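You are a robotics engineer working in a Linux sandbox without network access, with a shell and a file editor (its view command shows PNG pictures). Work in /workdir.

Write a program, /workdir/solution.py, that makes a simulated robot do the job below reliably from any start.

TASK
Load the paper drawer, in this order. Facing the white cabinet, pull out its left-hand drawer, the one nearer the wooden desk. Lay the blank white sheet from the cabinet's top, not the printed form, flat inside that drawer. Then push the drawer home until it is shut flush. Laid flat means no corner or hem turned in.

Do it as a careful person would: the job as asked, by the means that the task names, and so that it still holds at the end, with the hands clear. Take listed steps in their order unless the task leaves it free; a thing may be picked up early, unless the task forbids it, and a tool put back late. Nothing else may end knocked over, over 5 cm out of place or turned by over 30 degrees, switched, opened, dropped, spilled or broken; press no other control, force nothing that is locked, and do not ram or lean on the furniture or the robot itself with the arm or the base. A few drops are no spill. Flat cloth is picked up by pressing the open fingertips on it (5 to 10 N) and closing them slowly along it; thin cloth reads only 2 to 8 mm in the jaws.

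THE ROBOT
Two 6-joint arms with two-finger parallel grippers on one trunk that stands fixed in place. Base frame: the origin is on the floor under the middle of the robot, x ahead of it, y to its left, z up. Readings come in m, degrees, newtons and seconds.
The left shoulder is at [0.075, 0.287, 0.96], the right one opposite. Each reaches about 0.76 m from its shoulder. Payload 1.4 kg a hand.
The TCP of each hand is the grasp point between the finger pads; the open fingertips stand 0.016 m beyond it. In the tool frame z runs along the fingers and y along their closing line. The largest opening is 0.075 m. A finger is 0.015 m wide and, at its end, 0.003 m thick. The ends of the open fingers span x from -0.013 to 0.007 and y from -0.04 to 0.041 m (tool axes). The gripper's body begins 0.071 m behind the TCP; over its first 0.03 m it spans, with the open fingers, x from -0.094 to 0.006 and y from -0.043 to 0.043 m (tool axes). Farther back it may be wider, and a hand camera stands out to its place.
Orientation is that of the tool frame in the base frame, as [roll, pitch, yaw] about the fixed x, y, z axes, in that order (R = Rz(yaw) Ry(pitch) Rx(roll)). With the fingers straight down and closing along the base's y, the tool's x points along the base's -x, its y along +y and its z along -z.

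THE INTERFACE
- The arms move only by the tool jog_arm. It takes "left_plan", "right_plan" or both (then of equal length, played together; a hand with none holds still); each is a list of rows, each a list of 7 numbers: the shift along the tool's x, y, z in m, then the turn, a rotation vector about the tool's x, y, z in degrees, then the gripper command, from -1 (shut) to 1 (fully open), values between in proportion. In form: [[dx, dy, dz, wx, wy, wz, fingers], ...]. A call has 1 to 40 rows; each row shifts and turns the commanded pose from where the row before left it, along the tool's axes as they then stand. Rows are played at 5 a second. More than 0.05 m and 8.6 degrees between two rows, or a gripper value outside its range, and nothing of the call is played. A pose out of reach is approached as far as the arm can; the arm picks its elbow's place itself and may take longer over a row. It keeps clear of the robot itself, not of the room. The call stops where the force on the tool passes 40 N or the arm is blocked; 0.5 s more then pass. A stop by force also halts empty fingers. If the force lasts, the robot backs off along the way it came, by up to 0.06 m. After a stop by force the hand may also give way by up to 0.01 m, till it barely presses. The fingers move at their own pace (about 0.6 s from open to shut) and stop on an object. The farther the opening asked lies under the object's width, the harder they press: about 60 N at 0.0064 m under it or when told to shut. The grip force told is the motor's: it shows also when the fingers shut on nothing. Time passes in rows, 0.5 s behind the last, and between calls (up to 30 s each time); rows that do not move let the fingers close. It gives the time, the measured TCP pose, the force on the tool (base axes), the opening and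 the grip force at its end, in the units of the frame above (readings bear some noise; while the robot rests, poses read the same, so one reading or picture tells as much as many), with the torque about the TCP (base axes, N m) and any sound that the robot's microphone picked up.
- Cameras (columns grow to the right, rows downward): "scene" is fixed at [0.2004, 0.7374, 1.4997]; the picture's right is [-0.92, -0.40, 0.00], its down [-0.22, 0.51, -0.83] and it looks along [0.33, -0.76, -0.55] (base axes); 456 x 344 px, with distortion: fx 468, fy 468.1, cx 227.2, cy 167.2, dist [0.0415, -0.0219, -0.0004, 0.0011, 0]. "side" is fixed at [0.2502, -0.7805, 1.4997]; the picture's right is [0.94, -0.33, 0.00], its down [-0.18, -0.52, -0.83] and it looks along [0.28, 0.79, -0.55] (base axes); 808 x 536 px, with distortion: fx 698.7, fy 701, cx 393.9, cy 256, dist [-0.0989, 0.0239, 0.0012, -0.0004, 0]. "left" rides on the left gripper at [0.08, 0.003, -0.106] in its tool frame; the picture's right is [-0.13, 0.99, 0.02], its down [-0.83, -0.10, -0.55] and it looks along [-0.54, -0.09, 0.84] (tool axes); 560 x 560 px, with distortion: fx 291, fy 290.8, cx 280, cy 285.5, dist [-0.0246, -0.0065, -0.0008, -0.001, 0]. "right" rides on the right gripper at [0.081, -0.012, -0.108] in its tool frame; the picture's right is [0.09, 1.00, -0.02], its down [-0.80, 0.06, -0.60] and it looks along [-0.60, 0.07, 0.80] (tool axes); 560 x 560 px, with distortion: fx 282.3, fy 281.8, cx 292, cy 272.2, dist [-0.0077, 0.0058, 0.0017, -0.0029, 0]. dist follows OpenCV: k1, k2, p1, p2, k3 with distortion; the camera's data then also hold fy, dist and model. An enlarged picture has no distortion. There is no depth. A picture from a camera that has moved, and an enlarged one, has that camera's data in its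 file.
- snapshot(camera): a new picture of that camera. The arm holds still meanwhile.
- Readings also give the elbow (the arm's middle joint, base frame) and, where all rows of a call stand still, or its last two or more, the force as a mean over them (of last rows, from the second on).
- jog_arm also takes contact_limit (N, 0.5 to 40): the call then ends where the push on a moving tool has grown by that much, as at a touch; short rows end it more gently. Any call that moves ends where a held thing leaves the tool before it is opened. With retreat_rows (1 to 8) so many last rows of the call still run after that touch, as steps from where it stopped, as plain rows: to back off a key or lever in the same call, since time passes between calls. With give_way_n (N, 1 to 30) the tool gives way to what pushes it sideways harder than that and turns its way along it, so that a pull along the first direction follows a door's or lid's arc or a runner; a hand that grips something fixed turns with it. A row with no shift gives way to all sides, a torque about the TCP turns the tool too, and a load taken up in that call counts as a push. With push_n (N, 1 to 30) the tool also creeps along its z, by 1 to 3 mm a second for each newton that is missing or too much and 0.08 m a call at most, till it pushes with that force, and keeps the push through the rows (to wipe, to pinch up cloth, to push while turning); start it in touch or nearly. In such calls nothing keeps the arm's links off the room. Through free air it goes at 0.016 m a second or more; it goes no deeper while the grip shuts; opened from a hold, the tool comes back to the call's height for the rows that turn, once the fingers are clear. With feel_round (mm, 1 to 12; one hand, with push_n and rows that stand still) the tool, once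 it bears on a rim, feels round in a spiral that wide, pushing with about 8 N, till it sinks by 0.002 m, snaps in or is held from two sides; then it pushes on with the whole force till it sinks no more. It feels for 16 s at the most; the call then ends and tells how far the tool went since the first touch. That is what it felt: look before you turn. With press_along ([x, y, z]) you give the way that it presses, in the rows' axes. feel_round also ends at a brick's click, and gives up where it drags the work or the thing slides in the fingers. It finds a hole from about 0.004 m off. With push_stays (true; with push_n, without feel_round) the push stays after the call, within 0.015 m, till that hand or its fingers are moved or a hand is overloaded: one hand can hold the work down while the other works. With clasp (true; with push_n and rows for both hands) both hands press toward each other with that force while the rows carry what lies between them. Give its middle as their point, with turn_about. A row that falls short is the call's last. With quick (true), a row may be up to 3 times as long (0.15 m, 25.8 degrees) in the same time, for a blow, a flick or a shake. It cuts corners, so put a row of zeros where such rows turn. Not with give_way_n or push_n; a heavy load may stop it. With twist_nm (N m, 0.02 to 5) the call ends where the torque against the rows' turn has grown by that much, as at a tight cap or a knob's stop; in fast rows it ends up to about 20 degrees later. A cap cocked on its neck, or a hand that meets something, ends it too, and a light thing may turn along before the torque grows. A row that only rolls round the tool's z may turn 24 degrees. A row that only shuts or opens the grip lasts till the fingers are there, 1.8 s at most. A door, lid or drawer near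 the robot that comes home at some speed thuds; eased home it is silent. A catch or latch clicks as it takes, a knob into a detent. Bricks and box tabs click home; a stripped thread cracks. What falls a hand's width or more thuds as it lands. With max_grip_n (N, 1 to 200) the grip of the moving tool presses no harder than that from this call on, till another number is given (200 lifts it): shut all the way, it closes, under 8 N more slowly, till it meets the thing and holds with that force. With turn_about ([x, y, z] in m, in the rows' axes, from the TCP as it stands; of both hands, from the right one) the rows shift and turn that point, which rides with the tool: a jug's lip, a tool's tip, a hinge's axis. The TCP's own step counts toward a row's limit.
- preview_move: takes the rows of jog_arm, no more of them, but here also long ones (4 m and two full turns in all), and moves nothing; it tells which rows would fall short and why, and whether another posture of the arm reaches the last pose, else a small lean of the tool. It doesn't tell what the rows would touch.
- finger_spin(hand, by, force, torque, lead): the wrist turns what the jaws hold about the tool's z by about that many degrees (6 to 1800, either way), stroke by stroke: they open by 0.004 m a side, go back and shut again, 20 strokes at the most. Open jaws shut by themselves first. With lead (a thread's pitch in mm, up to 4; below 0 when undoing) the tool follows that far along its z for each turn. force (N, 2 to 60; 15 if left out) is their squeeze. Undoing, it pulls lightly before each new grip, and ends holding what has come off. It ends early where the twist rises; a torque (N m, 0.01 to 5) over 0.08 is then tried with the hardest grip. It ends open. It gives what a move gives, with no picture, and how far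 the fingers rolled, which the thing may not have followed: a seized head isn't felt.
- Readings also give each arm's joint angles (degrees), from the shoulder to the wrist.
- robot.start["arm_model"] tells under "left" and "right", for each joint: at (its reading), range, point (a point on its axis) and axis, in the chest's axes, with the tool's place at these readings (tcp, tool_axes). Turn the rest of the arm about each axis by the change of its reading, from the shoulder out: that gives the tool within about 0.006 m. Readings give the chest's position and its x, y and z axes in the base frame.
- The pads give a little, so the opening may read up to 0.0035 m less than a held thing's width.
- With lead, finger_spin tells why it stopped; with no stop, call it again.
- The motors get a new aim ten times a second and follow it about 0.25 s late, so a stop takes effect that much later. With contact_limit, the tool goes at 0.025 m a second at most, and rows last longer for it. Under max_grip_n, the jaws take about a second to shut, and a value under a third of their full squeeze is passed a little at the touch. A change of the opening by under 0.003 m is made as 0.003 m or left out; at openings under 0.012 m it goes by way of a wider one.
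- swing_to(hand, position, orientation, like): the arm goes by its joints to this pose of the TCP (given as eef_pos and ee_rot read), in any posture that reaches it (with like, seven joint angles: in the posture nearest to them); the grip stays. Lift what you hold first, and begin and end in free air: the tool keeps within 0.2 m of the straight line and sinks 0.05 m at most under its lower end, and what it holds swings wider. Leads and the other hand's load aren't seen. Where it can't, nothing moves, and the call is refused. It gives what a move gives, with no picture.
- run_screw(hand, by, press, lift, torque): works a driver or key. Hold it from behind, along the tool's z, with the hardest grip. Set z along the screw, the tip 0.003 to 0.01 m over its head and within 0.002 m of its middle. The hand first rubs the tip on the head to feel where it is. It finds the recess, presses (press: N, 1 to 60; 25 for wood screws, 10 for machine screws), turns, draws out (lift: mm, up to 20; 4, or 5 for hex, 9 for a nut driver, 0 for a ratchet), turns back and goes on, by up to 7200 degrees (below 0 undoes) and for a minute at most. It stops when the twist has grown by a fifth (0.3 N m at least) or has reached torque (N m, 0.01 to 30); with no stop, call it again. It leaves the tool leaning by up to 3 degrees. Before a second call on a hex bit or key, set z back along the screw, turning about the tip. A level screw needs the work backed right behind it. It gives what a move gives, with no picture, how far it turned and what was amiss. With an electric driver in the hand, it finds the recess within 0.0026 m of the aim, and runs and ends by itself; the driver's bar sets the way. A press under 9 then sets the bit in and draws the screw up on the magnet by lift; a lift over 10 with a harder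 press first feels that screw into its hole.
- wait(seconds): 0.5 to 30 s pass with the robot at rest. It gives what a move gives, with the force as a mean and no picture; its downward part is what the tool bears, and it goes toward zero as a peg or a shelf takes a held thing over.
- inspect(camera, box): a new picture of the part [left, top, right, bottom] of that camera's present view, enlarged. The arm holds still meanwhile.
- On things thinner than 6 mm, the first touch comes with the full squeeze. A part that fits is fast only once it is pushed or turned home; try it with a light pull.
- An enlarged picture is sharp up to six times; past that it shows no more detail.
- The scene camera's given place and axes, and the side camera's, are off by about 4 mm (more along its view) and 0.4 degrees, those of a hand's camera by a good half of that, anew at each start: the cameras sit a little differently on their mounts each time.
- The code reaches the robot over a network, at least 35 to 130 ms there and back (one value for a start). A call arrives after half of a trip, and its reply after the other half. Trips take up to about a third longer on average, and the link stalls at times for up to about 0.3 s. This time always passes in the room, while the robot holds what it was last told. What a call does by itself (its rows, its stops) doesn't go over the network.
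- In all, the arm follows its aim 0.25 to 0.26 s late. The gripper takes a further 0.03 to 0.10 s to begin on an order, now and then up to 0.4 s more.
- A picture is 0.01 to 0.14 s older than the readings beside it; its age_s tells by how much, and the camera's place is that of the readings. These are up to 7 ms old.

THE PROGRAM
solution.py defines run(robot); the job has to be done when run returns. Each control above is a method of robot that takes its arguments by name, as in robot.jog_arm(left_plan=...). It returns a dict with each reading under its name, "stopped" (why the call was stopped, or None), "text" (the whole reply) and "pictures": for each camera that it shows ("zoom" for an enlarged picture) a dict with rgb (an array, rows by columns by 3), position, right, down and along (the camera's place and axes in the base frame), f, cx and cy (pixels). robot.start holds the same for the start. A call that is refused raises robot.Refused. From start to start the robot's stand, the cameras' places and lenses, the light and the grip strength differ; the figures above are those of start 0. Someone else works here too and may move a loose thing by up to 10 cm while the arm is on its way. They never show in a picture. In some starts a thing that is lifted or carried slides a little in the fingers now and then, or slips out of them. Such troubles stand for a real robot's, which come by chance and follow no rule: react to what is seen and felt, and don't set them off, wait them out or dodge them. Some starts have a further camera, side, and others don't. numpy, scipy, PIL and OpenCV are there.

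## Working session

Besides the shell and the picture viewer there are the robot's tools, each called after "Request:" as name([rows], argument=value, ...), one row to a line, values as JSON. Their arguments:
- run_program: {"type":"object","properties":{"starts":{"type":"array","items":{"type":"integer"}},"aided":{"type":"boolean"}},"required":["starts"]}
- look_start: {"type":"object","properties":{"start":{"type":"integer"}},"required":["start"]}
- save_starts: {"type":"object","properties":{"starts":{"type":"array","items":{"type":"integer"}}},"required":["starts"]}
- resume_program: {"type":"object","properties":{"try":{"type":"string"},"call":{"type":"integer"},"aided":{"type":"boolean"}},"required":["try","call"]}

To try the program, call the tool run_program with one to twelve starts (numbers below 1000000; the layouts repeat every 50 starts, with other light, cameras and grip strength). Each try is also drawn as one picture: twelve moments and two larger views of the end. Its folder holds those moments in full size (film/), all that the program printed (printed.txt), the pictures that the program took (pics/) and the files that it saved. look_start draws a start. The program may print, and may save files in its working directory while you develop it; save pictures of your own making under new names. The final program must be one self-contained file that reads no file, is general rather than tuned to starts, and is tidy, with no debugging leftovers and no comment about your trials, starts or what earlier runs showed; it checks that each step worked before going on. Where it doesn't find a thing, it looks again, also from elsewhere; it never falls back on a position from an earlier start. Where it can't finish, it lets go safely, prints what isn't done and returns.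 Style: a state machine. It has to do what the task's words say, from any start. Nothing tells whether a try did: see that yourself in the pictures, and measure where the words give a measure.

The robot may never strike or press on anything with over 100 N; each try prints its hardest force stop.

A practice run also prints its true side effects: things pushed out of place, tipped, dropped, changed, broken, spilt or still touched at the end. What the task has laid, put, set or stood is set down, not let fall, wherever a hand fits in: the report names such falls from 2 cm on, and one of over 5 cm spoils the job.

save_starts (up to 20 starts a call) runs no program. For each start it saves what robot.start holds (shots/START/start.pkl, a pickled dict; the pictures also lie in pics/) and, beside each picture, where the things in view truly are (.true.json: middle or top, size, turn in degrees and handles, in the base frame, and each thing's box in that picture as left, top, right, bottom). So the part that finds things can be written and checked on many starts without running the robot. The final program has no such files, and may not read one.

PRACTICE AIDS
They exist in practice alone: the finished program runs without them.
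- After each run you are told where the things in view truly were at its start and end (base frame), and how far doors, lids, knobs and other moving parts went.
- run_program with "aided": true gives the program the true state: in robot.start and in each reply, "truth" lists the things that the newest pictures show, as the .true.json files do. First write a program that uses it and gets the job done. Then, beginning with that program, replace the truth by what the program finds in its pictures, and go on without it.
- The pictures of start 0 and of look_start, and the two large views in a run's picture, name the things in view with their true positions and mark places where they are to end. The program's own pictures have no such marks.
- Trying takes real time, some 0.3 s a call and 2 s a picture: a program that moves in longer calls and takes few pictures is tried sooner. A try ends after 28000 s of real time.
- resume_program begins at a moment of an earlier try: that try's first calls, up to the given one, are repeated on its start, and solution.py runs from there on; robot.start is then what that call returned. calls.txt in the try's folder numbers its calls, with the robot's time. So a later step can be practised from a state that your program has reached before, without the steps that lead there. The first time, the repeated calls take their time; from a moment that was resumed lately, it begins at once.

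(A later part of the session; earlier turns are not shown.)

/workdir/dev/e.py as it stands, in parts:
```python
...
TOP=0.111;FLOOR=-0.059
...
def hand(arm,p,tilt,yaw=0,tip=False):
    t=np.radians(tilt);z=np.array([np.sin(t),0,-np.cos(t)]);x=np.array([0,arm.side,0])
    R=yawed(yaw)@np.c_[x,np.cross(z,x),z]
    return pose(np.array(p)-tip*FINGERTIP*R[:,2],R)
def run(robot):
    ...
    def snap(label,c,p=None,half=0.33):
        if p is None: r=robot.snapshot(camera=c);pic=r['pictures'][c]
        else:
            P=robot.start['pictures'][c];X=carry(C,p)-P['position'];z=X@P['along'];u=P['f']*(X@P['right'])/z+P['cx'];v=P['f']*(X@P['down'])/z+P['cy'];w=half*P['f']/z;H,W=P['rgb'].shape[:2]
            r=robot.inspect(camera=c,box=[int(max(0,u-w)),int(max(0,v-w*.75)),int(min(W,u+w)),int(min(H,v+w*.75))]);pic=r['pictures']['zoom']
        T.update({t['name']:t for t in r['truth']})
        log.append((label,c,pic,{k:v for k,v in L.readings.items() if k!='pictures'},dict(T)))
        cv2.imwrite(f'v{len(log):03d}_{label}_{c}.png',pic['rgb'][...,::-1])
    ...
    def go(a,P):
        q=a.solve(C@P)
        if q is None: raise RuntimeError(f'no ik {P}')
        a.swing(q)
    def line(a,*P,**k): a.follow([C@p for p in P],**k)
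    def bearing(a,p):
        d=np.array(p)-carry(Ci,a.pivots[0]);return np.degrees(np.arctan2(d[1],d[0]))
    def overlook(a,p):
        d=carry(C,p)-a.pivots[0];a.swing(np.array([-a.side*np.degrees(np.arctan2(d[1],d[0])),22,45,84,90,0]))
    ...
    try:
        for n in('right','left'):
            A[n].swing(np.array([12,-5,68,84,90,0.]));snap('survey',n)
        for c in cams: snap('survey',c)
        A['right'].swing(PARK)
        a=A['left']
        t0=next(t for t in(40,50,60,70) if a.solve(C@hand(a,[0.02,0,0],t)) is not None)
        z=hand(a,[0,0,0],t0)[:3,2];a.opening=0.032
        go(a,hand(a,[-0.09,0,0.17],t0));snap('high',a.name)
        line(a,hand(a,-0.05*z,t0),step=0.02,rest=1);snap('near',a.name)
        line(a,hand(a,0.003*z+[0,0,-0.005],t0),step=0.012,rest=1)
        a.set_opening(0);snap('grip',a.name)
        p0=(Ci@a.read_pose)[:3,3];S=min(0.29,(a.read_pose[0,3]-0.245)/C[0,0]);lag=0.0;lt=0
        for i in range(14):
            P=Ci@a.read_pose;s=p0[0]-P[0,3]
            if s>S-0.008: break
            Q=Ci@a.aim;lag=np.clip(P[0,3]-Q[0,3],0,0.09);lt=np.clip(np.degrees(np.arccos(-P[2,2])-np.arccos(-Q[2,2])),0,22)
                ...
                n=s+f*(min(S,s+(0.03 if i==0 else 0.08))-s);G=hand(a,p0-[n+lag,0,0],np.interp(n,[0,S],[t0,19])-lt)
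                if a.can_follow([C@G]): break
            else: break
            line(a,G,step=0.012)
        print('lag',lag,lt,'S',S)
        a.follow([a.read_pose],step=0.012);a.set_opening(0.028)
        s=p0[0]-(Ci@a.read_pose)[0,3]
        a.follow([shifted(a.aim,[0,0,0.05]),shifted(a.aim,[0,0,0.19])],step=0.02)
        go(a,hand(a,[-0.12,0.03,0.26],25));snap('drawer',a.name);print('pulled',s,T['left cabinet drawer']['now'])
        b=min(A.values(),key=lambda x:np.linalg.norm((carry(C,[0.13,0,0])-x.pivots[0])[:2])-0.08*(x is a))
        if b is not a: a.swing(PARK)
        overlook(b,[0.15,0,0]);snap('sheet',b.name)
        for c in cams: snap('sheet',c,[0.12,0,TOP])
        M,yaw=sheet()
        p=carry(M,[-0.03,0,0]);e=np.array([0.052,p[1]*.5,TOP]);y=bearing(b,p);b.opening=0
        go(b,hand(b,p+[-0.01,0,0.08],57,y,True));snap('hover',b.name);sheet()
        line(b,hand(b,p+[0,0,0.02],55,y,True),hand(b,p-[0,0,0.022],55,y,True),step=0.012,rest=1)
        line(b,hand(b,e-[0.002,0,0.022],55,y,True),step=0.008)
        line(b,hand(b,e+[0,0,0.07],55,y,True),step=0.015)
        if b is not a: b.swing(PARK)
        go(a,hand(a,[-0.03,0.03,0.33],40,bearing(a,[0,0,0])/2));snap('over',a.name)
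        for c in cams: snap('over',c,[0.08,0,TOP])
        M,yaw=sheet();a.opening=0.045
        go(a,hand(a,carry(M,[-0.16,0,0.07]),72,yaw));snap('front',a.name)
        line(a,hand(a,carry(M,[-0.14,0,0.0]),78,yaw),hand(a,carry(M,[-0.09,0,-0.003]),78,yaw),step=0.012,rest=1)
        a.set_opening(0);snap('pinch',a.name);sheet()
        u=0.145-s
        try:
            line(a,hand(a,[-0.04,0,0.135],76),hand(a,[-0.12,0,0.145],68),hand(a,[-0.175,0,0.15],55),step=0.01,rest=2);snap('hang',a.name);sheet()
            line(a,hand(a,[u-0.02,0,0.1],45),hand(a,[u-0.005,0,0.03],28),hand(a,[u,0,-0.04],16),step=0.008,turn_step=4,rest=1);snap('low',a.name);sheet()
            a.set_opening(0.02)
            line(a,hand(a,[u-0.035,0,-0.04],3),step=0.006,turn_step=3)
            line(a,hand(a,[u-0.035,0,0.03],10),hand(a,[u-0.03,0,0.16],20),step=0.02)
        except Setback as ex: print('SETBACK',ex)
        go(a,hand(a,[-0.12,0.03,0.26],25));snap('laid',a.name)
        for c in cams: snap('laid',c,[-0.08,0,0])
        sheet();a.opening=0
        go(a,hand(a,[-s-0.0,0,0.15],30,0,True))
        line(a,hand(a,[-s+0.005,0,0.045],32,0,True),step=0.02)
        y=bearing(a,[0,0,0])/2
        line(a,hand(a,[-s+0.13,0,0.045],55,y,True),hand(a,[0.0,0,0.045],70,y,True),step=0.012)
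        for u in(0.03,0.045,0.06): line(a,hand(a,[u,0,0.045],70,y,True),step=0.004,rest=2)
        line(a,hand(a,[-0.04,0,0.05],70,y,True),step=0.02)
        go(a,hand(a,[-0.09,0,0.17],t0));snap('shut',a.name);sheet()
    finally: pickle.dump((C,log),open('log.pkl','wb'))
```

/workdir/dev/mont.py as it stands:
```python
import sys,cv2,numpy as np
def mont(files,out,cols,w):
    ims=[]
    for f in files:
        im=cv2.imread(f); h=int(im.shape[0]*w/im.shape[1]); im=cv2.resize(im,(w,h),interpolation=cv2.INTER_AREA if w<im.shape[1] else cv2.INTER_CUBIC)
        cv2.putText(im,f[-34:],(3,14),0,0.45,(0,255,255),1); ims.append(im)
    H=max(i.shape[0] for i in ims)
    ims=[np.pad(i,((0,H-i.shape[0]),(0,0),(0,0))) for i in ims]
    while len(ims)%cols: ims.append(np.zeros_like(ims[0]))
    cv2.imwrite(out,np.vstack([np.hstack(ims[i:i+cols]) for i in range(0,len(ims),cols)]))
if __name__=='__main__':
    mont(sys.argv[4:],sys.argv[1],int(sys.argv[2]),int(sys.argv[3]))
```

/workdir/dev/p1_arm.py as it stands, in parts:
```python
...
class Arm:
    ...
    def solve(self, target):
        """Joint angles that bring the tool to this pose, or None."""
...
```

```bash
cd /workdir; cat runs/013_start1/out.txt | cut -c1-190; for s in 9 17 6; do grep -A1 -B1 -E "lag|reach" runs/013_start$s/out.txt | cut -c1-260; done; grep sheet runs/013_start17/out.txt; python3 dev/mont.py dev/m1.png 6 320 runs/013_start1/v*.png
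```

```text
2.0 r [-0.196 -0.225  0.421] tilt 32 q [12. -5. 68. 84. 90.  0.] F [ 1.  1. -1.] 0.0749  
4.3 l [-0.217  0.257  0.423] tilt 33 q [12. -4. 68. 84. 90.  0.] F [-0. -0. -4.] 0.0749  
6.5 r [-0.228 -0.328  0.34 ] tilt 30 q [-10. -20. 100.  70.  90.  -0.] F [2. 1. 1.] 0.0749  
10.9 l [-0.09  -0.     0.177] tilt 40 q [ 52.  36.  82.  32. 118. -48.] F [-1.  1.  1.] 0.0324  
13.3 l [-0.034  0.001  0.042] tilt 40 q [ 47.  58.  77.  14. 117. -53.] F [-4.  4.  1.] 0.0324  
15.2 l [ 0.001  0.001 -0.004] tilt 40 q [ 44.  69.  65.  13. 115. -56.] F [-4.  2.  2.] 0.0324  
16.8 l [0.005 0.001 0.   ] tilt 40 q [ 44.  69.  65.  13. 116. -59.] F [-3.  3.  2.] 0.0097  
18.1 l [ 0. -0.  0.] tilt 42 q [ 44.  67.  71.   7. 115. -60.] F [ 19.  -8. -10.] 0.0101  
20.1 l [-0.087  0.002  0.003] tilt 33 q [ 50.  57.  86.  13. 114. -52.] F [10. -4. -5.] 0.0097  
22.2 l [-0.163  0.003  0.004] tilt 28 q [ 56.  50.  97.  16. 113. -43.] F [ 9. -2. -3.] 0.0097  
24.2 l [-0.24   0.005  0.006] tilt 23 q [ 64.  44. 105.  20. 111. -34.] F [ 8. -3. -3.] 0.0097  
25.6 l [-0.28   0.006  0.007] tilt 20 q [ 68.  42. 108.  22. 109. -29.] F [ 8. -3. -0.] 0.0097  
lag 0.027826544412157428 6.009431802491579 S 0.29
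26.9 l [-0.278  0.006  0.008] tilt 21 q [ 68.  42. 108.  22. 110. -30.] F [ 1. -1. -2.] 0.0097  
28.4 l [-0.278  0.006  0.007] tilt 21 q [ 68.  42. 108.  22. 110. -30.] F [1. 0. 0.] 0.0277  
31.0 l [-0.277  0.009  0.191] tilt 20 q [ 68.  23.  91.  59. 110. -30.] F [-2.  3. -4.] 0.0277  
33.0 l [-0.12   0.03   0.263] tilt 25 q [ 49.  34.  60.  68. 108. -47.] F [-4.  4. -2.] 0.0277  
pulled 0.2832763542797157 0.286
36.8 l [-0.133  0.132  0.382] tilt 29 q [28. 23. 45. 84. 90. -1.] F [-4.  1. -6.] 0.0277  
  sheet [[0.072, -0.151, 0.116], [0.281, -0.138, 0.112], [0.263, 0.159, 0.112], [0.053, 0.146, 0.116]] 1.0 drawer 0.286
40.7 l [0.116 0.01  0.209] tilt 58 q [ 33.  53.  61.   9.  94. -87.] F [-1.  0.  1.] 0.0  
  sheet [[0.072, -0.151, 0.116], [0.281, -0.138, 0.112], [0.263, 0.159, 0.112], [0.053, 0.146, 0.116]] 1.0 drawer 0.286
43.5 l [0.129 0.005 0.114] tilt 56 q [ 33.  65.  59.  -0.  94. -87.] F [-0. -0.  2.] 0.0  
46.3 l [0.05  0.003 0.114] tilt 58 q [ 38.  50.  90. -19.  98. -85.] F [ 4. -2.  1.] 0.0  
48.3 l [0.041 0.009 0.179] tilt 54 q [ 38.  41.  86.  -1.  98. -85.] F [ 0.  1. -2.] 0.0  
51.1 l [-0.028  0.029  0.321] tilt 39 q [ 41.  35.  53.  55. 104. -72.] F [ 2.  0. -1.] 0.0  
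  sheet [[-0.01, -0.148, 0.115], [0.2, -0.134, 0.112], [0.18, 0.163, 0.112], [-0.029, 0.149, 0.111]] 1.0 drawer 0.286
54.6 l [-0.071 -0.006  0.188] tilt 72 q [ 56.  39. 102. -21. 142. -65.] F [-0.  0.  2.] 0.0445  
57.9 l [-0.006 -0.     0.113] tilt 78 q [ 50.  60.  92. -43. 140. -75.] F [-1.  2.  0.] 0.0445  
59.4 l [-0.005 -0.001  0.112] tilt 78 q [ 50.  60.  92. -43. 139. -76.] F [-2.  2.  2.] 0.0016  
  sheet [[-0.008, -0.148, 0.124], [0.201, -0.133, 0.112], [0.179, 0.163, 0.112], [-0.029, 0.149, 0.113]] 1.0 drawer 0.286
64.5 l [-0.174  0.002  0.145] tilt 55 q [ 64.  30. 111.   6. 137. -44.] F [ 1. -1. -3.] 0.0016  
  sheet [[-0.24, -0.119, 0.098], [-0.1, -0.116, -0.059], [-0.096, 0.117, -0.059], [-0.242, 0.118, 0.091]] 0.56 drawer 0.286
70.3 l [-0.137 -0.003 -0.036] tilt 17 q [ 51.  62.  80.  27. 102. -43.] F [-2.  3.  2.] 0.0016  
  sheet [[-0.146, -0.156, -0.028], [0.056, -0.147, -0.059], [0.04, 0.15, -0.059], [-0.167, 0.139, -0.041]] 0.98 drawer 0.286
72.0 l [-0.136 -0.002 -0.036] tilt 17 q [ 51.  62.  79.  28. 102. -43.] F [-4.  4.  2.] 0.0203  
73.8 l [-0.172 -0.003 -0.036] tilt 4 q [ 50.  63.  74.  40.  92. -43.] F [-4.  4.  2.] 0.0203  
76.5 l [-0.169  0.     0.151] tilt 19 q [ 54.  37.  79.  52. 105. -40.] F [-1.  0. -2.] 0.0203  
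78.1 l [-0.12   0.026  0.25 ] tilt 24 q [ 48.  36.  59.  68. 107. -47.] F [-0.  0. -2.] 0.0203  
  sheet [[-0.14, -0.157, -0.055], [0.069, -0.143, -0.059], [0.05, 0.153, -0.059], [-0.16, 0.139, -0.055]] 1.0 drawer 0.286
80.8 l [-0.29  -0.003  0.16 ] tilt 29 q [ 73.  23. 102.  45. 117. -23.] F [ 1. -5.  0.] 0.0  
82.5 l [-0.286 -0.003  0.062] tilt 32 q [ 73.  33. 112.  22. 120. -23.] F [-1.  4.  3.] 0.0  
87.9 l [-0.029 -0.007  0.039] tilt 67 q [ 47.  60. 106. -51. 115. -79.] F [-6.  0.  1.] 0.0  
90.5 l [ 0.001 -0.007  0.039] tilt 68 q [ 45.  62.  99. -47. 112. -80.] F [-9.  3.  4.] 0.0  
92.3 l [0.028 0.002 0.045] tilt 69 q [ 42.  64.  95. -45. 111. -81.] F [-3.  2.  2.] 0.0  ['heard: click']
94.1 l [0.029 0.001 0.044] tilt 68 q [ 43.  64.  93. -44. 114. -82.] F [-22.   9.  10.] 0.0  
95.8 l [-0.055  0.005  0.047] tilt 69 q [ 49.  57. 114. -56. 118. -79.] F [ 4. -3. -7.] 0.0  
99.4 l [-0.089  0.003  0.158] tilt 39 q [ 51.  38.  83.  30. 119. -49.] F [ 0.  2. -3.] 0.0  
  sheet [[0.146, -0.157, -0.055], [0.355, -0.143, -0.059], [0.335, 0.153, -0.059], [0.126, 0.139, -0.055]] 1.0 drawer 0.0
25.6 l [-0.286  0.003  0.001] tilt 20 q [ 38.  34. 122.   5.  88. -92.] F [ 9.  2. -8.] 0.0099  
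lag 0.021859270694944866 5.128012733266969 S 0.29
26.7 l [-0.284  0.004  0.001] tilt 20 q [ 38.  34. 122.   4.  88. -92.] F [ 2.  1. -2.] 0.0099  
25.1 l [-0.248 -0.001  0.002] tilt 20 q [ 70.  43. 108.  22. 109. -25.] F [ 7. -3. -5.] 0.0094  
lag 0.023881393331059986 5.142628879484524 S 0.2589363510845074
26.2 l [-0.245 -0.001  0.002] tilt 20 q [ 70.  43. 108.  22. 109. -25.] F [ 0. -1. -1.] 0.0094  
--
79.0 l [-0.261 -0.     0.16 ] tilt 29 q [ 75.  23. 102.  48. 118. -17.] F [ 1. -1. -1.] 0.0  
80.8 l [-0.257 -0.002  0.077] tilt 31 q [ 75.  32. 110.  29. 120. -16.] F [ 0. -1.  1.] 0.0  ["left hand out of reach, approached as far as the arm can: row 6 (row 6: the arm would meet the robot's body; short by 0.017 m and 0.0 degrees)"]
25.3 l [-0.284 -0.01  -0.005] tilt 19 q [ 59.  46. 100.  23. 106. -28.] F [ 9. -5. -7.] 0.0086  
lag 0.023863552552890188 4.42972568766509 S 0.29
26.5 l [-0.281 -0.009 -0.005] tilt 20 q [ 58.  46. 100.  22. 107. -28.] F [-0.  2. -2.] 0.0086  
  sheet [[0.072, -0.151, 0.115], [0.281, -0.138, 0.112], [0.263, 0.159, 0.112], [0.053, 0.145, 0.116]] 1.0 drawer 0.2473
  sheet [[0.072, -0.151, 0.115], [0.281, -0.138, 0.112], [0.263, 0.159, 0.112], [0.053, 0.145, 0.116]] 1.0 drawer 0.2473
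  sheet [[-0.012, -0.145, 0.114], [0.197, -0.135, 0.112], [0.184, 0.161, 0.112], [-0.025, 0.153, 0.112]] 1.0 drawer 0.2473
  sheet [[-0.014, -0.144, 0.118], [0.196, -0.132, 0.112], [0.177, 0.164, 0.112], [-0.03, 0.15, 0.096]] 1.0 drawer 0.2473
  sheet [[-0.22, -0.131, 0.116], [-0.098, -0.118, -0.054], [-0.087, 0.133, -0.049], [-0.221, 0.143, 0.112]] 0.59 drawer 0.2473
  sheet [[-0.109, -0.148, -0.024], [0.089, -0.132, -0.059], [0.064, 0.164, -0.059], [-0.141, 0.145, -0.035]] 0.96 drawer 0.2473
  sheet [[-0.103, -0.149, -0.055], [0.105, -0.128, -0.059], [0.074, 0.168, -0.059], [-0.135, 0.145, -0.055]] 1.0 drawer 0.2473
```

View /workdir/dev/m1.png

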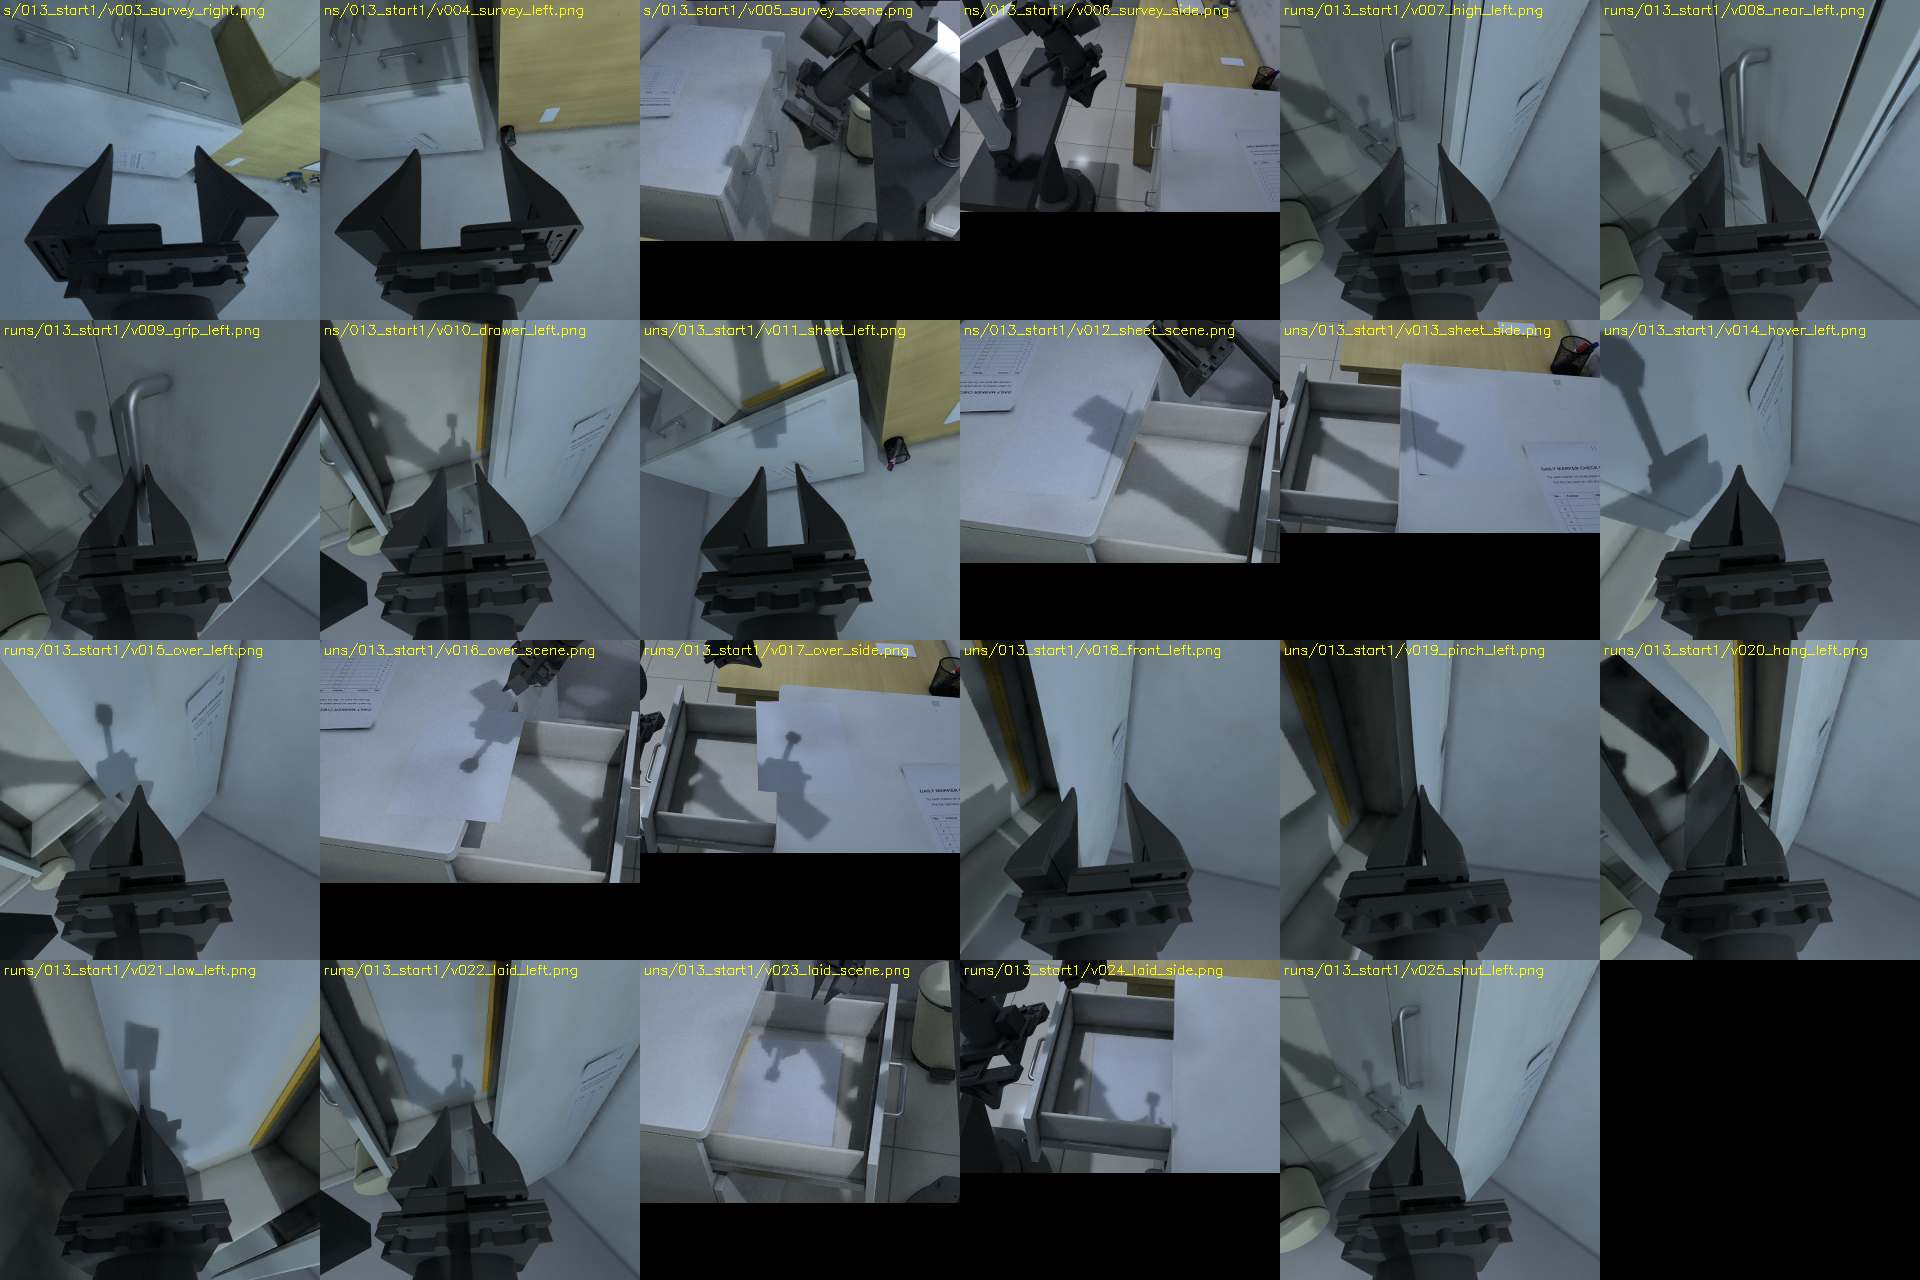

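```bash
cd /workdir; python3 - <<'E'
s=open('dev/e.py').read()
s=s.replace("    def line(a,*P","""    def look(a,p,t,yaw=0):
        for k in range(12):
            P=hand(a,np.array(p)-[0.012*k,0,0],t+2.5*k,yaw)
            if a.solve(C@P) is not None: return go(a,P)
    def line(a,*P""")
s=s.replace("go(a,hand(a,[-0.12,0.03,0.26],25))","look(a,[-0.13,0.03,0.26],25)").replace("go(a,hand(a,[-0.03,0.03,0.33],40,bearing(a,[0,0,0])/2));snap('over',a.name)","overlook(a,[0.08,0,0]);snap('over',a.name);snap('overz',a.name,[0.08,0,TOP],0.28)")
s=s.replace("overlook(b,[0.15,0,0]);snap('sheet',b.name)","overlook(b,[0.15,0,0]);snap('sheet',b.name);snap('sheetz',b.name,[0.15,0,TOP],0.28)")
s=s.replace("P=robot.start['pictures'][c];X","P=robot.start['pictures'][c] if c in cams else log[-1][2];X")
s=s.replace("go(a,hand(a,[-s-0.0,0,0.15],30,0,True))","go(a,hand(a,[-s+0.005,0,0.15],25,0,True))").replace("hand(a,[-s+0.005,0,0.045],32,0,True)","hand(a,[-s+0.01,0,0.05],25,0,True)")
s=s.replace("go(a,hand(a,[-0.09,0,0.17],t0))","look(a,[-0.09,0,0.17],t0)")
open('dev/e.py','w').write(s)
E
cat dev/p1_arm.py dev/e.py > solution.py; cp dev/e.py dev/aided1.py
```

```text
(no output)
```

Request:
run_program(starts=[9,6,7,13,32,31,2,44], aided=true)

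```text
start 9: the program crashed; ended at 105 s after 68 calls; force stops 1, the hardest at 40 N; side effects: none; picture: runs/014_start9/film.png
truly, at the start (base frame, m): left cabinet drawer middle [0.761, -0.248, 0.73], slid to 0.0 (shut 0.0, open 0.33); blank sheet middle [0.738, -0.223, 0.864], its own corners [[0.564, -0.275, 0.867], [0.728, -0.405, 0.864], [0.913, -0.172, 0.864], [0.748, -0.042, 0.867]], 100% lying open; right cabinet drawer middle [0.46, -0.584, 0.73], slid to 0.0 (shut 0.0, open 0.33)
truly, at the end (base frame, m): left cabinet drawer middle [0.761, -0.248, 0.73], slid to -0.0 (shut 0.0, open 0.33); blank sheet middle [0.794, -0.27, 0.693], its own corners [[0.618, -0.312, 0.696], [0.775, -0.451, 0.693], [0.971, -0.228, 0.693], [0.814, -0.089, 0.696]], 100% lying open; ruler middle [0.901, -0.374, 0.694], turned -134.0 degrees; left cabinet door middle [0.642, -0.143, 0.368], turned to 0.0 degrees (shut 0.0, open 100.0)
truly, parts that move: left cabinet drawer slides from 0 (shut) to 330 (open) mm: 0 at the start, 0 to 282.6 on the way, -0 at the end; right cabinet drawer slides from 0 (shut) to 330 (open) mm: 0 at the start, 0 to 0 on the way, 0 at the end; left cabinet door turns from 0 (shut) to 100 (open) degrees: 0 at the start, 0 to 0 on the way, 0 at the end
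Traceback (most recent call last):
  File "solution.py", line 282, in run
    for u in(0.03,0.045,0.06): line(a,hand(a,[u,0,0.045],70,y,True),step=0.004,rest=2)
                               ~~~~^^^^^^^^^^^^^^^^^^^^^^^^^^^^^^^^^^^^^^^^^^^^^^^^^^^
  File "solution.py", line 217, in line
    def line(a,*P,**k): a.follow([C@p for p in P],**k)
                        ~~~~~~~~^^^^^^^^^^^^^^^^^^^^^^
  File "solution.py", line 149, in follow
    raise Setback(f"the {self.name} arm stopped ({reply['stopped'] or 'out of reach'})")
<run_path>.Setback: the left arm stopped (stopped in row 2 (left hand): the force on the tool passed its limit at 40 N (the readings are from after the stop); the commanded pose is now the measured one)

start 6: the program crashed; ended at 95 s after 66 calls; force stops 1, the hardest at 40 N; side effects: cabinet drawer left is still touched; picture: runs/014_start6/film.png
truly, at the start (base frame, m): left cabinet drawer middle [0.808, 0.038, 0.725], slid to 0.0 (shut 0.0, open 0.33); blank sheet middle [0.774, 0.04, 0.859], its own corners [[0.69, -0.121, 0.862], [0.898, -0.093, 0.858], [0.858, 0.201, 0.858], [0.651, 0.173, 0.862]], 100% lying open
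truly, at the end (base frame, m): left cabinet drawer middle [0.808, 0.038, 0.725], slid to -0.0 (shut 0.0, open 0.33); blank sheet middle [0.802, 0.056, 0.689], its own corners [[0.716, -0.104, 0.698], [0.924, -0.079, 0.687], [0.888, 0.216, 0.687], [0.68, 0.191, 0.699]], 100% lying open; ruler middle [0.999, 0.052, 0.689], turned -88.0 degrees; left cabinet door middle [0.65, 0.027, 0.363], turned to 0.0 degrees (shut 0.0, open 100.0)
truly, parts that move: left cabinet drawer slides from 0 (shut) to 330 (open) mm: 0 at the start, 0 to 279.5 on the way, -0 at the end; left cabinet door turns from 0 (shut) to 100 (open) degrees: 0 at the start, 0 to 0 on the way, 0 at the end
Traceback (most recent call last):
  File "solution.py", line 282, in run
    for u in(0.03,0.045,0.06): line(a,hand(a,[u,0,0.045],70,y,True),step=0.004,rest=2)
                               ~~~~^^^^^^^^^^^^^^^^^^^^^^^^^^^^^^^^^^^^^^^^^^^^^^^^^^^
  File "solution.py", line 217, in line
    def line(a,*P,**k): a.follow([C@p for p in P],**k)
                        ~~~~~~~~^^^^^^^^^^^^^^^^^^^^^^
  File "solution.py", line 149, in follow
    raise Setback(f"the {self.name} arm stopped ({reply['stopped'] or 'out of reach'})")
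<run_path>.Setback: the left arm stopped (stopped in row 3 (left hand): the force on the tool passed its limit at 40 N (the readings are from after the stop); the commanded pose is now the measured one)

start 7: the program ran to its end; ended at 103 s after 69 calls; force stops 0; side effects: none; picture: runs/014_start7/film.png
truly, at the start (base frame, m): left cabinet drawer middle [0.706, 0.074, 0.73], slid to 0.0 (shut 0.0, open 0.33); blank sheet middle [0.672, 0.074, 0.864], its own corners [[0.596, -0.091, 0.867], [0.802, -0.053, 0.863], [0.748, 0.239, 0.863], [0.541, 0.201, 0.867]], 100% lying open
truly, at the end (base frame, m): left cabinet drawer middle [0.706, 0.074, 0.73], slid to -0.0 (shut 0.0, open 0.33); blank sheet middle [0.691, 0.092, 0.694], its own corners [[0.621, -0.075, 0.701], [0.826, -0.03, 0.692], [0.762, 0.26, 0.692], [0.558, 0.214, 0.701]], 100% lying open
truly, parts that move: left cabinet drawer slides from 0 (shut) to 330 (open) mm: 0 at the start, 0 to 253.3 on the way, -0 at the end; left cabinet door turns from 0 (shut) to 100 (open) degrees: 0 at the start, 0 to 0 on the way, 0 at the end

start 13: the program ran to its end; ended at 108 s after 74 calls; force stops 0; side effects: none; picture: runs/014_start13/film.png
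truly, at the start (base frame, m): left cabinet drawer middle [0.714, -0.008, 0.715], slid to 0.0 (shut 0.0, open 0.33); blank sheet middle [0.68, -0.004, 0.849], its own corners [[0.584, -0.159, 0.852], [0.794, -0.146, 0.849], [0.775, 0.15, 0.849], [0.566, 0.137, 0.852]], 100% lying open
truly, at the end (base frame, m): left cabinet drawer middle [0.714, -0.008, 0.715], slid to 0.0 (shut 0.0, open 0.33); blank sheet middle [0.714, 0.004, 0.678], its own corners [[0.615, -0.148, 0.681], [0.824, -0.141, 0.678], [0.814, 0.156, 0.678], [0.605, 0.149, 0.681]], 100% lying open
truly, parts that move: left cabinet drawer slides from 0 (shut) to 330 (open) mm: 0 at the start, 0 to 255.2 on the way, 0 at the end; left cabinet door turns from 0 (shut) to 100 (open) degrees: 0 at the start, 0 to 0 on the way, 0 at the end

start 32: the program crashed; ended at 109 s after 67 calls; force stops 1, the hardest at 40 N; side effects: none; picture: runs/014_start32/film.png
truly, at the start (base frame, m): left cabinet drawer middle [0.744, -0.255, 0.719], slid to 0.0 (shut 0.0, open 0.33); blank sheet middle [0.72, -0.231, 0.852], its own corners [[0.55, -0.293, 0.856], [0.722, -0.413, 0.852], [0.891, -0.169, 0.852], [0.719, -0.049, 0.856]], 100% lying open; right cabinet drawer middle [0.465, -0.608, 0.719], slid to 0.0 (shut 0.0, open 0.33)
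truly, at the end (base frame, m): left cabinet drawer middle [0.744, -0.255, 0.719], slid to 0.0 (shut 0.0, open 0.33); blank sheet middle [0.777, -0.275, 0.681], its own corners [[0.604, -0.333, 0.685], [0.773, -0.457, 0.681], [0.949, -0.218, 0.681], [0.781, -0.094, 0.685]], 100% lying open; ruler middle [0.894, -0.373, 0.682], turned -130.0 degrees; left cabinet door middle [0.62, -0.157, 0.356], turned to 0.0 degrees (shut 0.0, open 100.0)
truly, parts that move: left cabinet drawer slides from 0 (shut) to 330 (open) mm: 0 at the start, 0 to 284.4 on the way, 0 at the end; right cabinet drawer slides from 0 (shut) to 330 (open) mm: 0 at the start, 0 to 0 on the way, 0 at the end; left cabinet door turns from 0 (shut) to 100 (open) degrees: 0 at the start, 0 to 0 on the way, 0 at the end
Traceback (most recent call last):
  File "solution.py", line 282, in run
    for u in(0.03,0.045,0.06): line(a,hand(a,[u,0,0.045],70,y,True),step=0.004,rest=2)
                               ~~~~^^^^^^^^^^^^^^^^^^^^^^^^^^^^^^^^^^^^^^^^^^^^^^^^^^^
  File "solution.py", line 217, in line
    def line(a,*P,**k): a.follow([C@p for p in P],**k)
                        ~~~~~~~~^^^^^^^^^^^^^^^^^^^^^^
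  File "solution.py", line 149, in follow
    raise Setback(f"the {self.name} arm stopped ({reply['stopped'] or 'out of reach'})")
<run_path>.Setback: the left arm stopped (stopped in row 4 (left hand): the force on the tool passed its limit at 40 N (the readings are from after the stop); the commanded pose is now the measured one)

start 31: the program ran to its end; ended at 101 s after 69 calls; force stops 0; side effects: none; picture: runs/014_start31/film.png
truly, at the start (base frame, m): left cabinet drawer middle [0.742, -0.023, 0.721], slid to 0.0 (shut 0.0, open 0.33); blank sheet middle [0.708, -0.017, 0.855], its own corners [[0.604, -0.165, 0.858], [0.814, -0.165, 0.854], [0.813, 0.132, 0.854], [0.603, 0.132, 0.858]], 100% lying open
truly, at the end (base frame, m): left cabinet drawer middle [0.742, -0.023, 0.721], slid to -0.0 (shut 0.0, open 0.33); blank sheet middle [0.783, -0.023, 0.684], its own corners [[0.674, -0.169, 0.687], [0.884, -0.174, 0.683], [0.891, 0.123, 0.683], [0.682, 0.128, 0.687]], 100% lying open
truly, parts that move: left cabinet drawer slides from 0 (shut) to 330 (open) mm: 0 at the start, 0 to 282.5 on the way, -0 at the end; left cabinet door turns from 0 (shut) to 100 (open) degrees: 0 at the start, 0 to 0 on the way, 0 at the end

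start 2: the program ran to its end; ended at 106 s after 69 calls; force stops 0; side effects: none; picture: runs/014_start2/film.png
truly, at the start (base frame, m): left cabinet drawer middle [0.717, 0.029, 0.723], slid to 0.0 (shut 0.0, open 0.33); blank sheet middle [0.683, 0.032, 0.857], its own corners [[0.594, -0.127, 0.86], [0.803, -0.105, 0.856], [0.772, 0.19, 0.856], [0.564, 0.169, 0.86]], 100% lying open
truly, at the end (base frame, m): left cabinet drawer middle [0.717, 0.029, 0.723], slid to -0.0 (shut 0.0, open 0.33); blank sheet middle [0.746, 0.039, 0.686], its own corners [[0.662, -0.122, 0.691], [0.87, -0.094, 0.685], [0.83, 0.2, 0.685], [0.622, 0.172, 0.692]], 100% lying open
truly, parts that move: left cabinet drawer slides from 0 (shut) to 330 (open) mm: 0 at the start, 0 to 264.2 on the way, -0 at the end; left cabinet door turns from 0 (shut) to 100 (open) degrees: 0 at the start, 0 to 0 on the way, 0 at the end

start 44: the program crashed; ended at 110 s after 113 calls; force stops 1, the hardest at 40 N; side effects: cabinet drawer left is still touched; picture: runs/014_start44/film.png
truly, at the start (base frame, m): left cabinet drawer middle [0.703, -0.019, 0.73], slid to 0.0 (shut 0.0, open 0.33); blank sheet middle [0.67, -0.011, 0.864], its own corners [[0.557, -0.154, 0.867], [0.766, -0.165, 0.863], [0.782, 0.132, 0.863], [0.573, 0.143, 0.867]], 100% lying open
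truly, at the end (base frame, m): left cabinet drawer middle [0.703, -0.019, 0.73], slid to -0.0 (shut 0.0, open 0.33); blank sheet middle [0.722, -0.002, 0.693], its own corners [[0.607, -0.142, 0.696], [0.816, -0.158, 0.692], [0.839, 0.138, 0.692], [0.629, 0.154, 0.696]], 100% lying open; ruler middle [0.892, -0.041, 0.694], turned -99.0 degrees; left cabinet door middle [0.545, -0.001, 0.367], turned to 0.0 degrees (shut 0.0, open 100.0)
truly, parts that move: left cabinet drawer slides from 0 (shut) to 330 (open) mm: 0 at the start, 0 to 243 on the way, -0 at the end; left cabinet door turns from 0 (shut) to 100 (open) degrees: 0 at the start, 0 to 0 on the way, 0 at the end
Traceback (most recent call last):
  File "solution.py", line 282, in run
    for u in(0.03,0.045,0.06): line(a,hand(a,[u,0,0.045],70,y,True),step=0.004,rest=2)
                               ~~~~^^^^^^^^^^^^^^^^^^^^^^^^^^^^^^^^^^^^^^^^^^^^^^^^^^^
  File "solution.py", line 217, in line
    def line(a,*P,**k): a.follow([C@p for p in P],**k)
                        ~~~~~~~~^^^^^^^^^^^^^^^^^^^^^^
  File "solution.py", line 149, in follow
    raise Setback(f"the {self.name} arm stopped ({reply['stopped'] or 'out of reach'})")
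<run_path>.Setback: the left arm stopped (stopped in row 6 (left hand): the force on the tool passed its limit at 40 N (the readings are from after the stop); the commanded pose is now the measured one)
```

```bash
cd /workdir; for s in 9 6 7 13 32 31 2 44; do echo "== $s"; grep -E "lag" runs/014_start$s/out.txt | cut -c1-60;  grep -E "heard|SETBACK" runs/014_start$s/out.txt | cut -c1-140; done; for s in 6 7 2; do grep sheet runs/014_start$s/out.txt | sed -n 3,8p; done; sed -n 7,24p runs/014_start44/out.txt | cut -c1-110
```

```text
== 9
lag 0.022059812965581016 5.118734257031683 S 0.29
104.5 l [0.02  0.004 0.047] tilt 68 q [ 41.  76.  60. -24.  93. -89.] F [-26.  -2.   8.] 0.0  ['heard: click']
== 6
lag 0.024476235809639146 4.393403270156886 S 0.29
92.5 l [0.011 0.004 0.056] tilt 70 q [ 36.  64.  90. -42. 114. -81.] F [-12.   6.   6.] 0.0  ['heard: click']
== 7
lag 0.01986515365260777 3.8915404387068024 S 0.2679512781978
93.2 l [0.008 0.006 0.049] tilt 69 q [ 41.  52. 120. -58. 118. -78.] F [-9.  5.  6.] 0.0  ['heard: click']
== 13
lag 0.02639182727386924 5.446049326949701 S 0.27100005462479
98.8 l [0.013 0.005 0.05 ] tilt 70 q [ 45.  59. 108. -54. 116. -80.] F [-5.  3.  4.] 0.0  ['heard: click']
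== 32
lag 0.024873115358722497 4.993410017603269 S 0.29
108.5 l [0.021 0.    0.048] tilt 68 q [ 44.  76.  64. -28.  95. -88.] F [-6.  0.  3.] 0.0 stopped in row 4 (left hand): the force on the too
== 31
lag 0.02557218065165162 5.0971836399170245 S 0.29
93.6 l [0.021 0.003 0.049] tilt 69 q [ 42.  61. 100. -48. 112. -81.] F [-13.   6.   6.] 0.0  ['heard: click']
== 2
lag 0.022135740977790253 4.776777856427974 S 0.2764221721738
96.4 l [0.016 0.005 0.055] tilt 71 q [ 42.  55. 113. -56. 116. -80.] F [-4.  2.  3.] 0.0  ['heard: click']
== 44
lag 0.03268123096565423 6.694696773940996 S 0.26469998640074
108.2 l [0.01  0.007 0.061] tilt 71 q [ 44.  53. 117. -59. 114. -83.] F [-18.   6.   7.] 0.0  ['heard: click']
  sheet [[-0.013, -0.145, 0.115], [0.196, -0.138, 0.112], [0.187, 0.158, 0.112], [-0.023, 0.152, 0.113]] 1.0 drawer 0.2795
  sheet [[-0.022, -0.142, 0.089], [0.178, -0.14, 0.115], [0.17, 0.157, 0.113], [-0.03, 0.148, 0.09]] 0.95 drawer 0.2795
  sheet [[-0.222, -0.117, 0.104], [-0.085, -0.092, -0.053], [-0.069, 0.14, -0.037], [-0.236, 0.135, 0.089]] 0.63 drawer 0.2795
  sheet [[-0.163, -0.139, -0.022], [0.035, -0.136, -0.059], [0.029, 0.16, -0.059], [-0.171, 0.152, -0.014]] 0.92 drawer 0.2795
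  sheet [[-0.182, -0.135, -0.048], [0.027, -0.124, -0.059], [0.012, 0.171, -0.059], [-0.196, 0.161, -0.047]] 1.0 drawer 0.2795
  sheet [[-0.01, -0.144, 0.115], [0.2, -0.137, 0.112], [0.188, 0.16, 0.112], [-0.021, 0.153, 0.113]] 1.0 drawer 0.2533
  sheet [[-0.011, -0.143, 0.087], [0.184, -0.135, 0.112], [0.168, 0.161, 0.125], [-0.024, 0.147, 0.086]] 0.91 drawer 0.2533
  sheet [[-0.212, -0.117, 0.093], [-0.066, -0.085, -0.055], [-0.059, 0.146, -0.03], [-0.223, 0.14, 0.101]] 0.64 drawer 0.2533
  sheet [[-0.129, -0.139, -0.03], [0.073, -0.13, -0.059], [0.056, 0.167, -0.059], [-0.144, 0.152, -0.016]] 0.94 drawer 0.2533
  sheet [[-0.154, -0.138, -0.05], [0.054, -0.118, -0.059], [0.026, 0.177, -0.059], [-0.183, 0.157, -0.05]] 1.0 drawer 0.2533
  sheet [[0.099, -0.138, -0.05], [0.308, -0.118, -0.059], [0.279, 0.178, -0.059], [0.071, 0.157, -0.05]] 1.0 drawer -0.0
  sheet [[-0.007, -0.146, 0.116], [0.203, -0.13, 0.112], [0.181, 0.166, 0.112], [-0.028, 0.15, 0.112]] 1.0 drawer 0.2642
  sheet [[-0.009, -0.145, 0.118], [0.2, -0.127, 0.112], [0.171, 0.169, 0.112], [-0.035, 0.147, 0.096]] 1.0 drawer 0.2642
  sheet [[-0.23, -0.115, 0.106], [-0.098, -0.101, -0.056], [-0.109, 0.125, -0.054], [-0.232, 0.131, 0.116]] 0.52 drawer 0.2642
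  sheet [[-0.13, -0.146, -0.021], [0.067, -0.135, -0.059], [0.046, 0.161, -0.059], [-0.157, 0.145, -0.028]] 0.95 drawer 0.2642
  sheet [[-0.125, -0.149, -0.053], [0.084, -0.129, -0.059], [0.056, 0.167, -0.059], [-0.153, 0.146, -0.052]] 1.0 drawer 0.2642
  sheet [[0.14, -0.149, -0.053], [0.349, -0.129, -0.059], [0.32, 0.166, -0.059], [0.112, 0.147, -0.052]] 1.0 drawer -0.0
17.6 l [ 0.005 -0.002  0.001] tilt 41 q [ 45.  56.  90.  -1. 114. -59.] F [-3.  3.  2.] 0.0081  
19.0 l [ 0.    -0.006  0.002] tilt 42 q [ 45.  55.  92.  -2. 113. -59.] F [ 20.  -8. -14.] 0.0081  
21.1 l [-0.09  -0.006 -0.001] tilt 31 q [ 51.  46. 104.   5. 110. -50.] F [ 9. -3. -7.] 0.0082  
23.2 l [-0.17  -0.007 -0.003] tilt 26 q [ 58.  40. 115.   8. 109. -42.] F [ 8. -1. -5.] 0.0082  
25.3 l [-0.246 -0.008 -0.005] tilt 21 q [ 66.  35. 122.  11. 107. -32.] F [  8.  -3. -11.] 0.0082  
26.5 l [-0.247 -0.008 -0.005] tilt 20 q [ 66.  35. 122.  12. 107. -32.] F [ 9. -2. -9.] 0.0082  
27.7 l [-0.247 -0.008 -0.005] tilt 20 q [ 66.  35. 122.  12. 107. -32.] F [ 7. -3. -8.] 0.0082  
28.9 l [-0.247 -0.008 -0.005] tilt 20 q [ 66.  35. 122.  12. 107. -32.] F [ 8. -4. -9.] 0.0082  
30.2 l [-0.247 -0.008 -0.005] tilt 20 q [ 66.  35. 122.  12. 107. -32.] F [ 7. -3. -9.] 0.0082  
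31.4 l [-0.247 -0.008 -0.005] tilt 20 q [ 66.  35. 122.  12. 107. -32.] F [ 8. -4. -8.] 0.0082  
32.6 l [-0.247 -0.008 -0.005] tilt 20 q [ 66.  35. 122.  12. 107. -32.] F [ 8. -3. -8.] 0.0082  
33.8 l [-0.247 -0.008 -0.005] tilt 20 q [ 66.  35. 122.  12. 107. -32.] F [ 9. -3. -9.] 0.0082  
35.0 l [-0.247 -0.008 -0.005] tilt 20 q [ 66.  35. 122.  12. 107. -32.] F [ 8. -3. -9.] 0.0082  
36.3 l [-0.247 -0.008 -0.005] tilt 20 q [ 66.  35. 122.  12. 107. -32.] F [ 7. -3. -9.] 0.0082  
37.5 l [-0.247 -0.008 -0.005] tilt 20 q [ 66.  35. 122.  12. 107. -32.] F [ 8. -4. -9.] 0.0082  
lag 0.03268123096565423 6.694696773940996 S 0.26469998640074976
38.7 l [-0.243 -0.006 -0.005] tilt 21 q [ 66.  35. 122.  11. 107. -32.] F [-2. -0.  1.] 0.0082  
40.3 l [-0.238 -0.008 -0.004] tilt 22 q [ 66.  35. 122.  10. 108. -33.] F [-1.  1.  1.] 0.0282  
```

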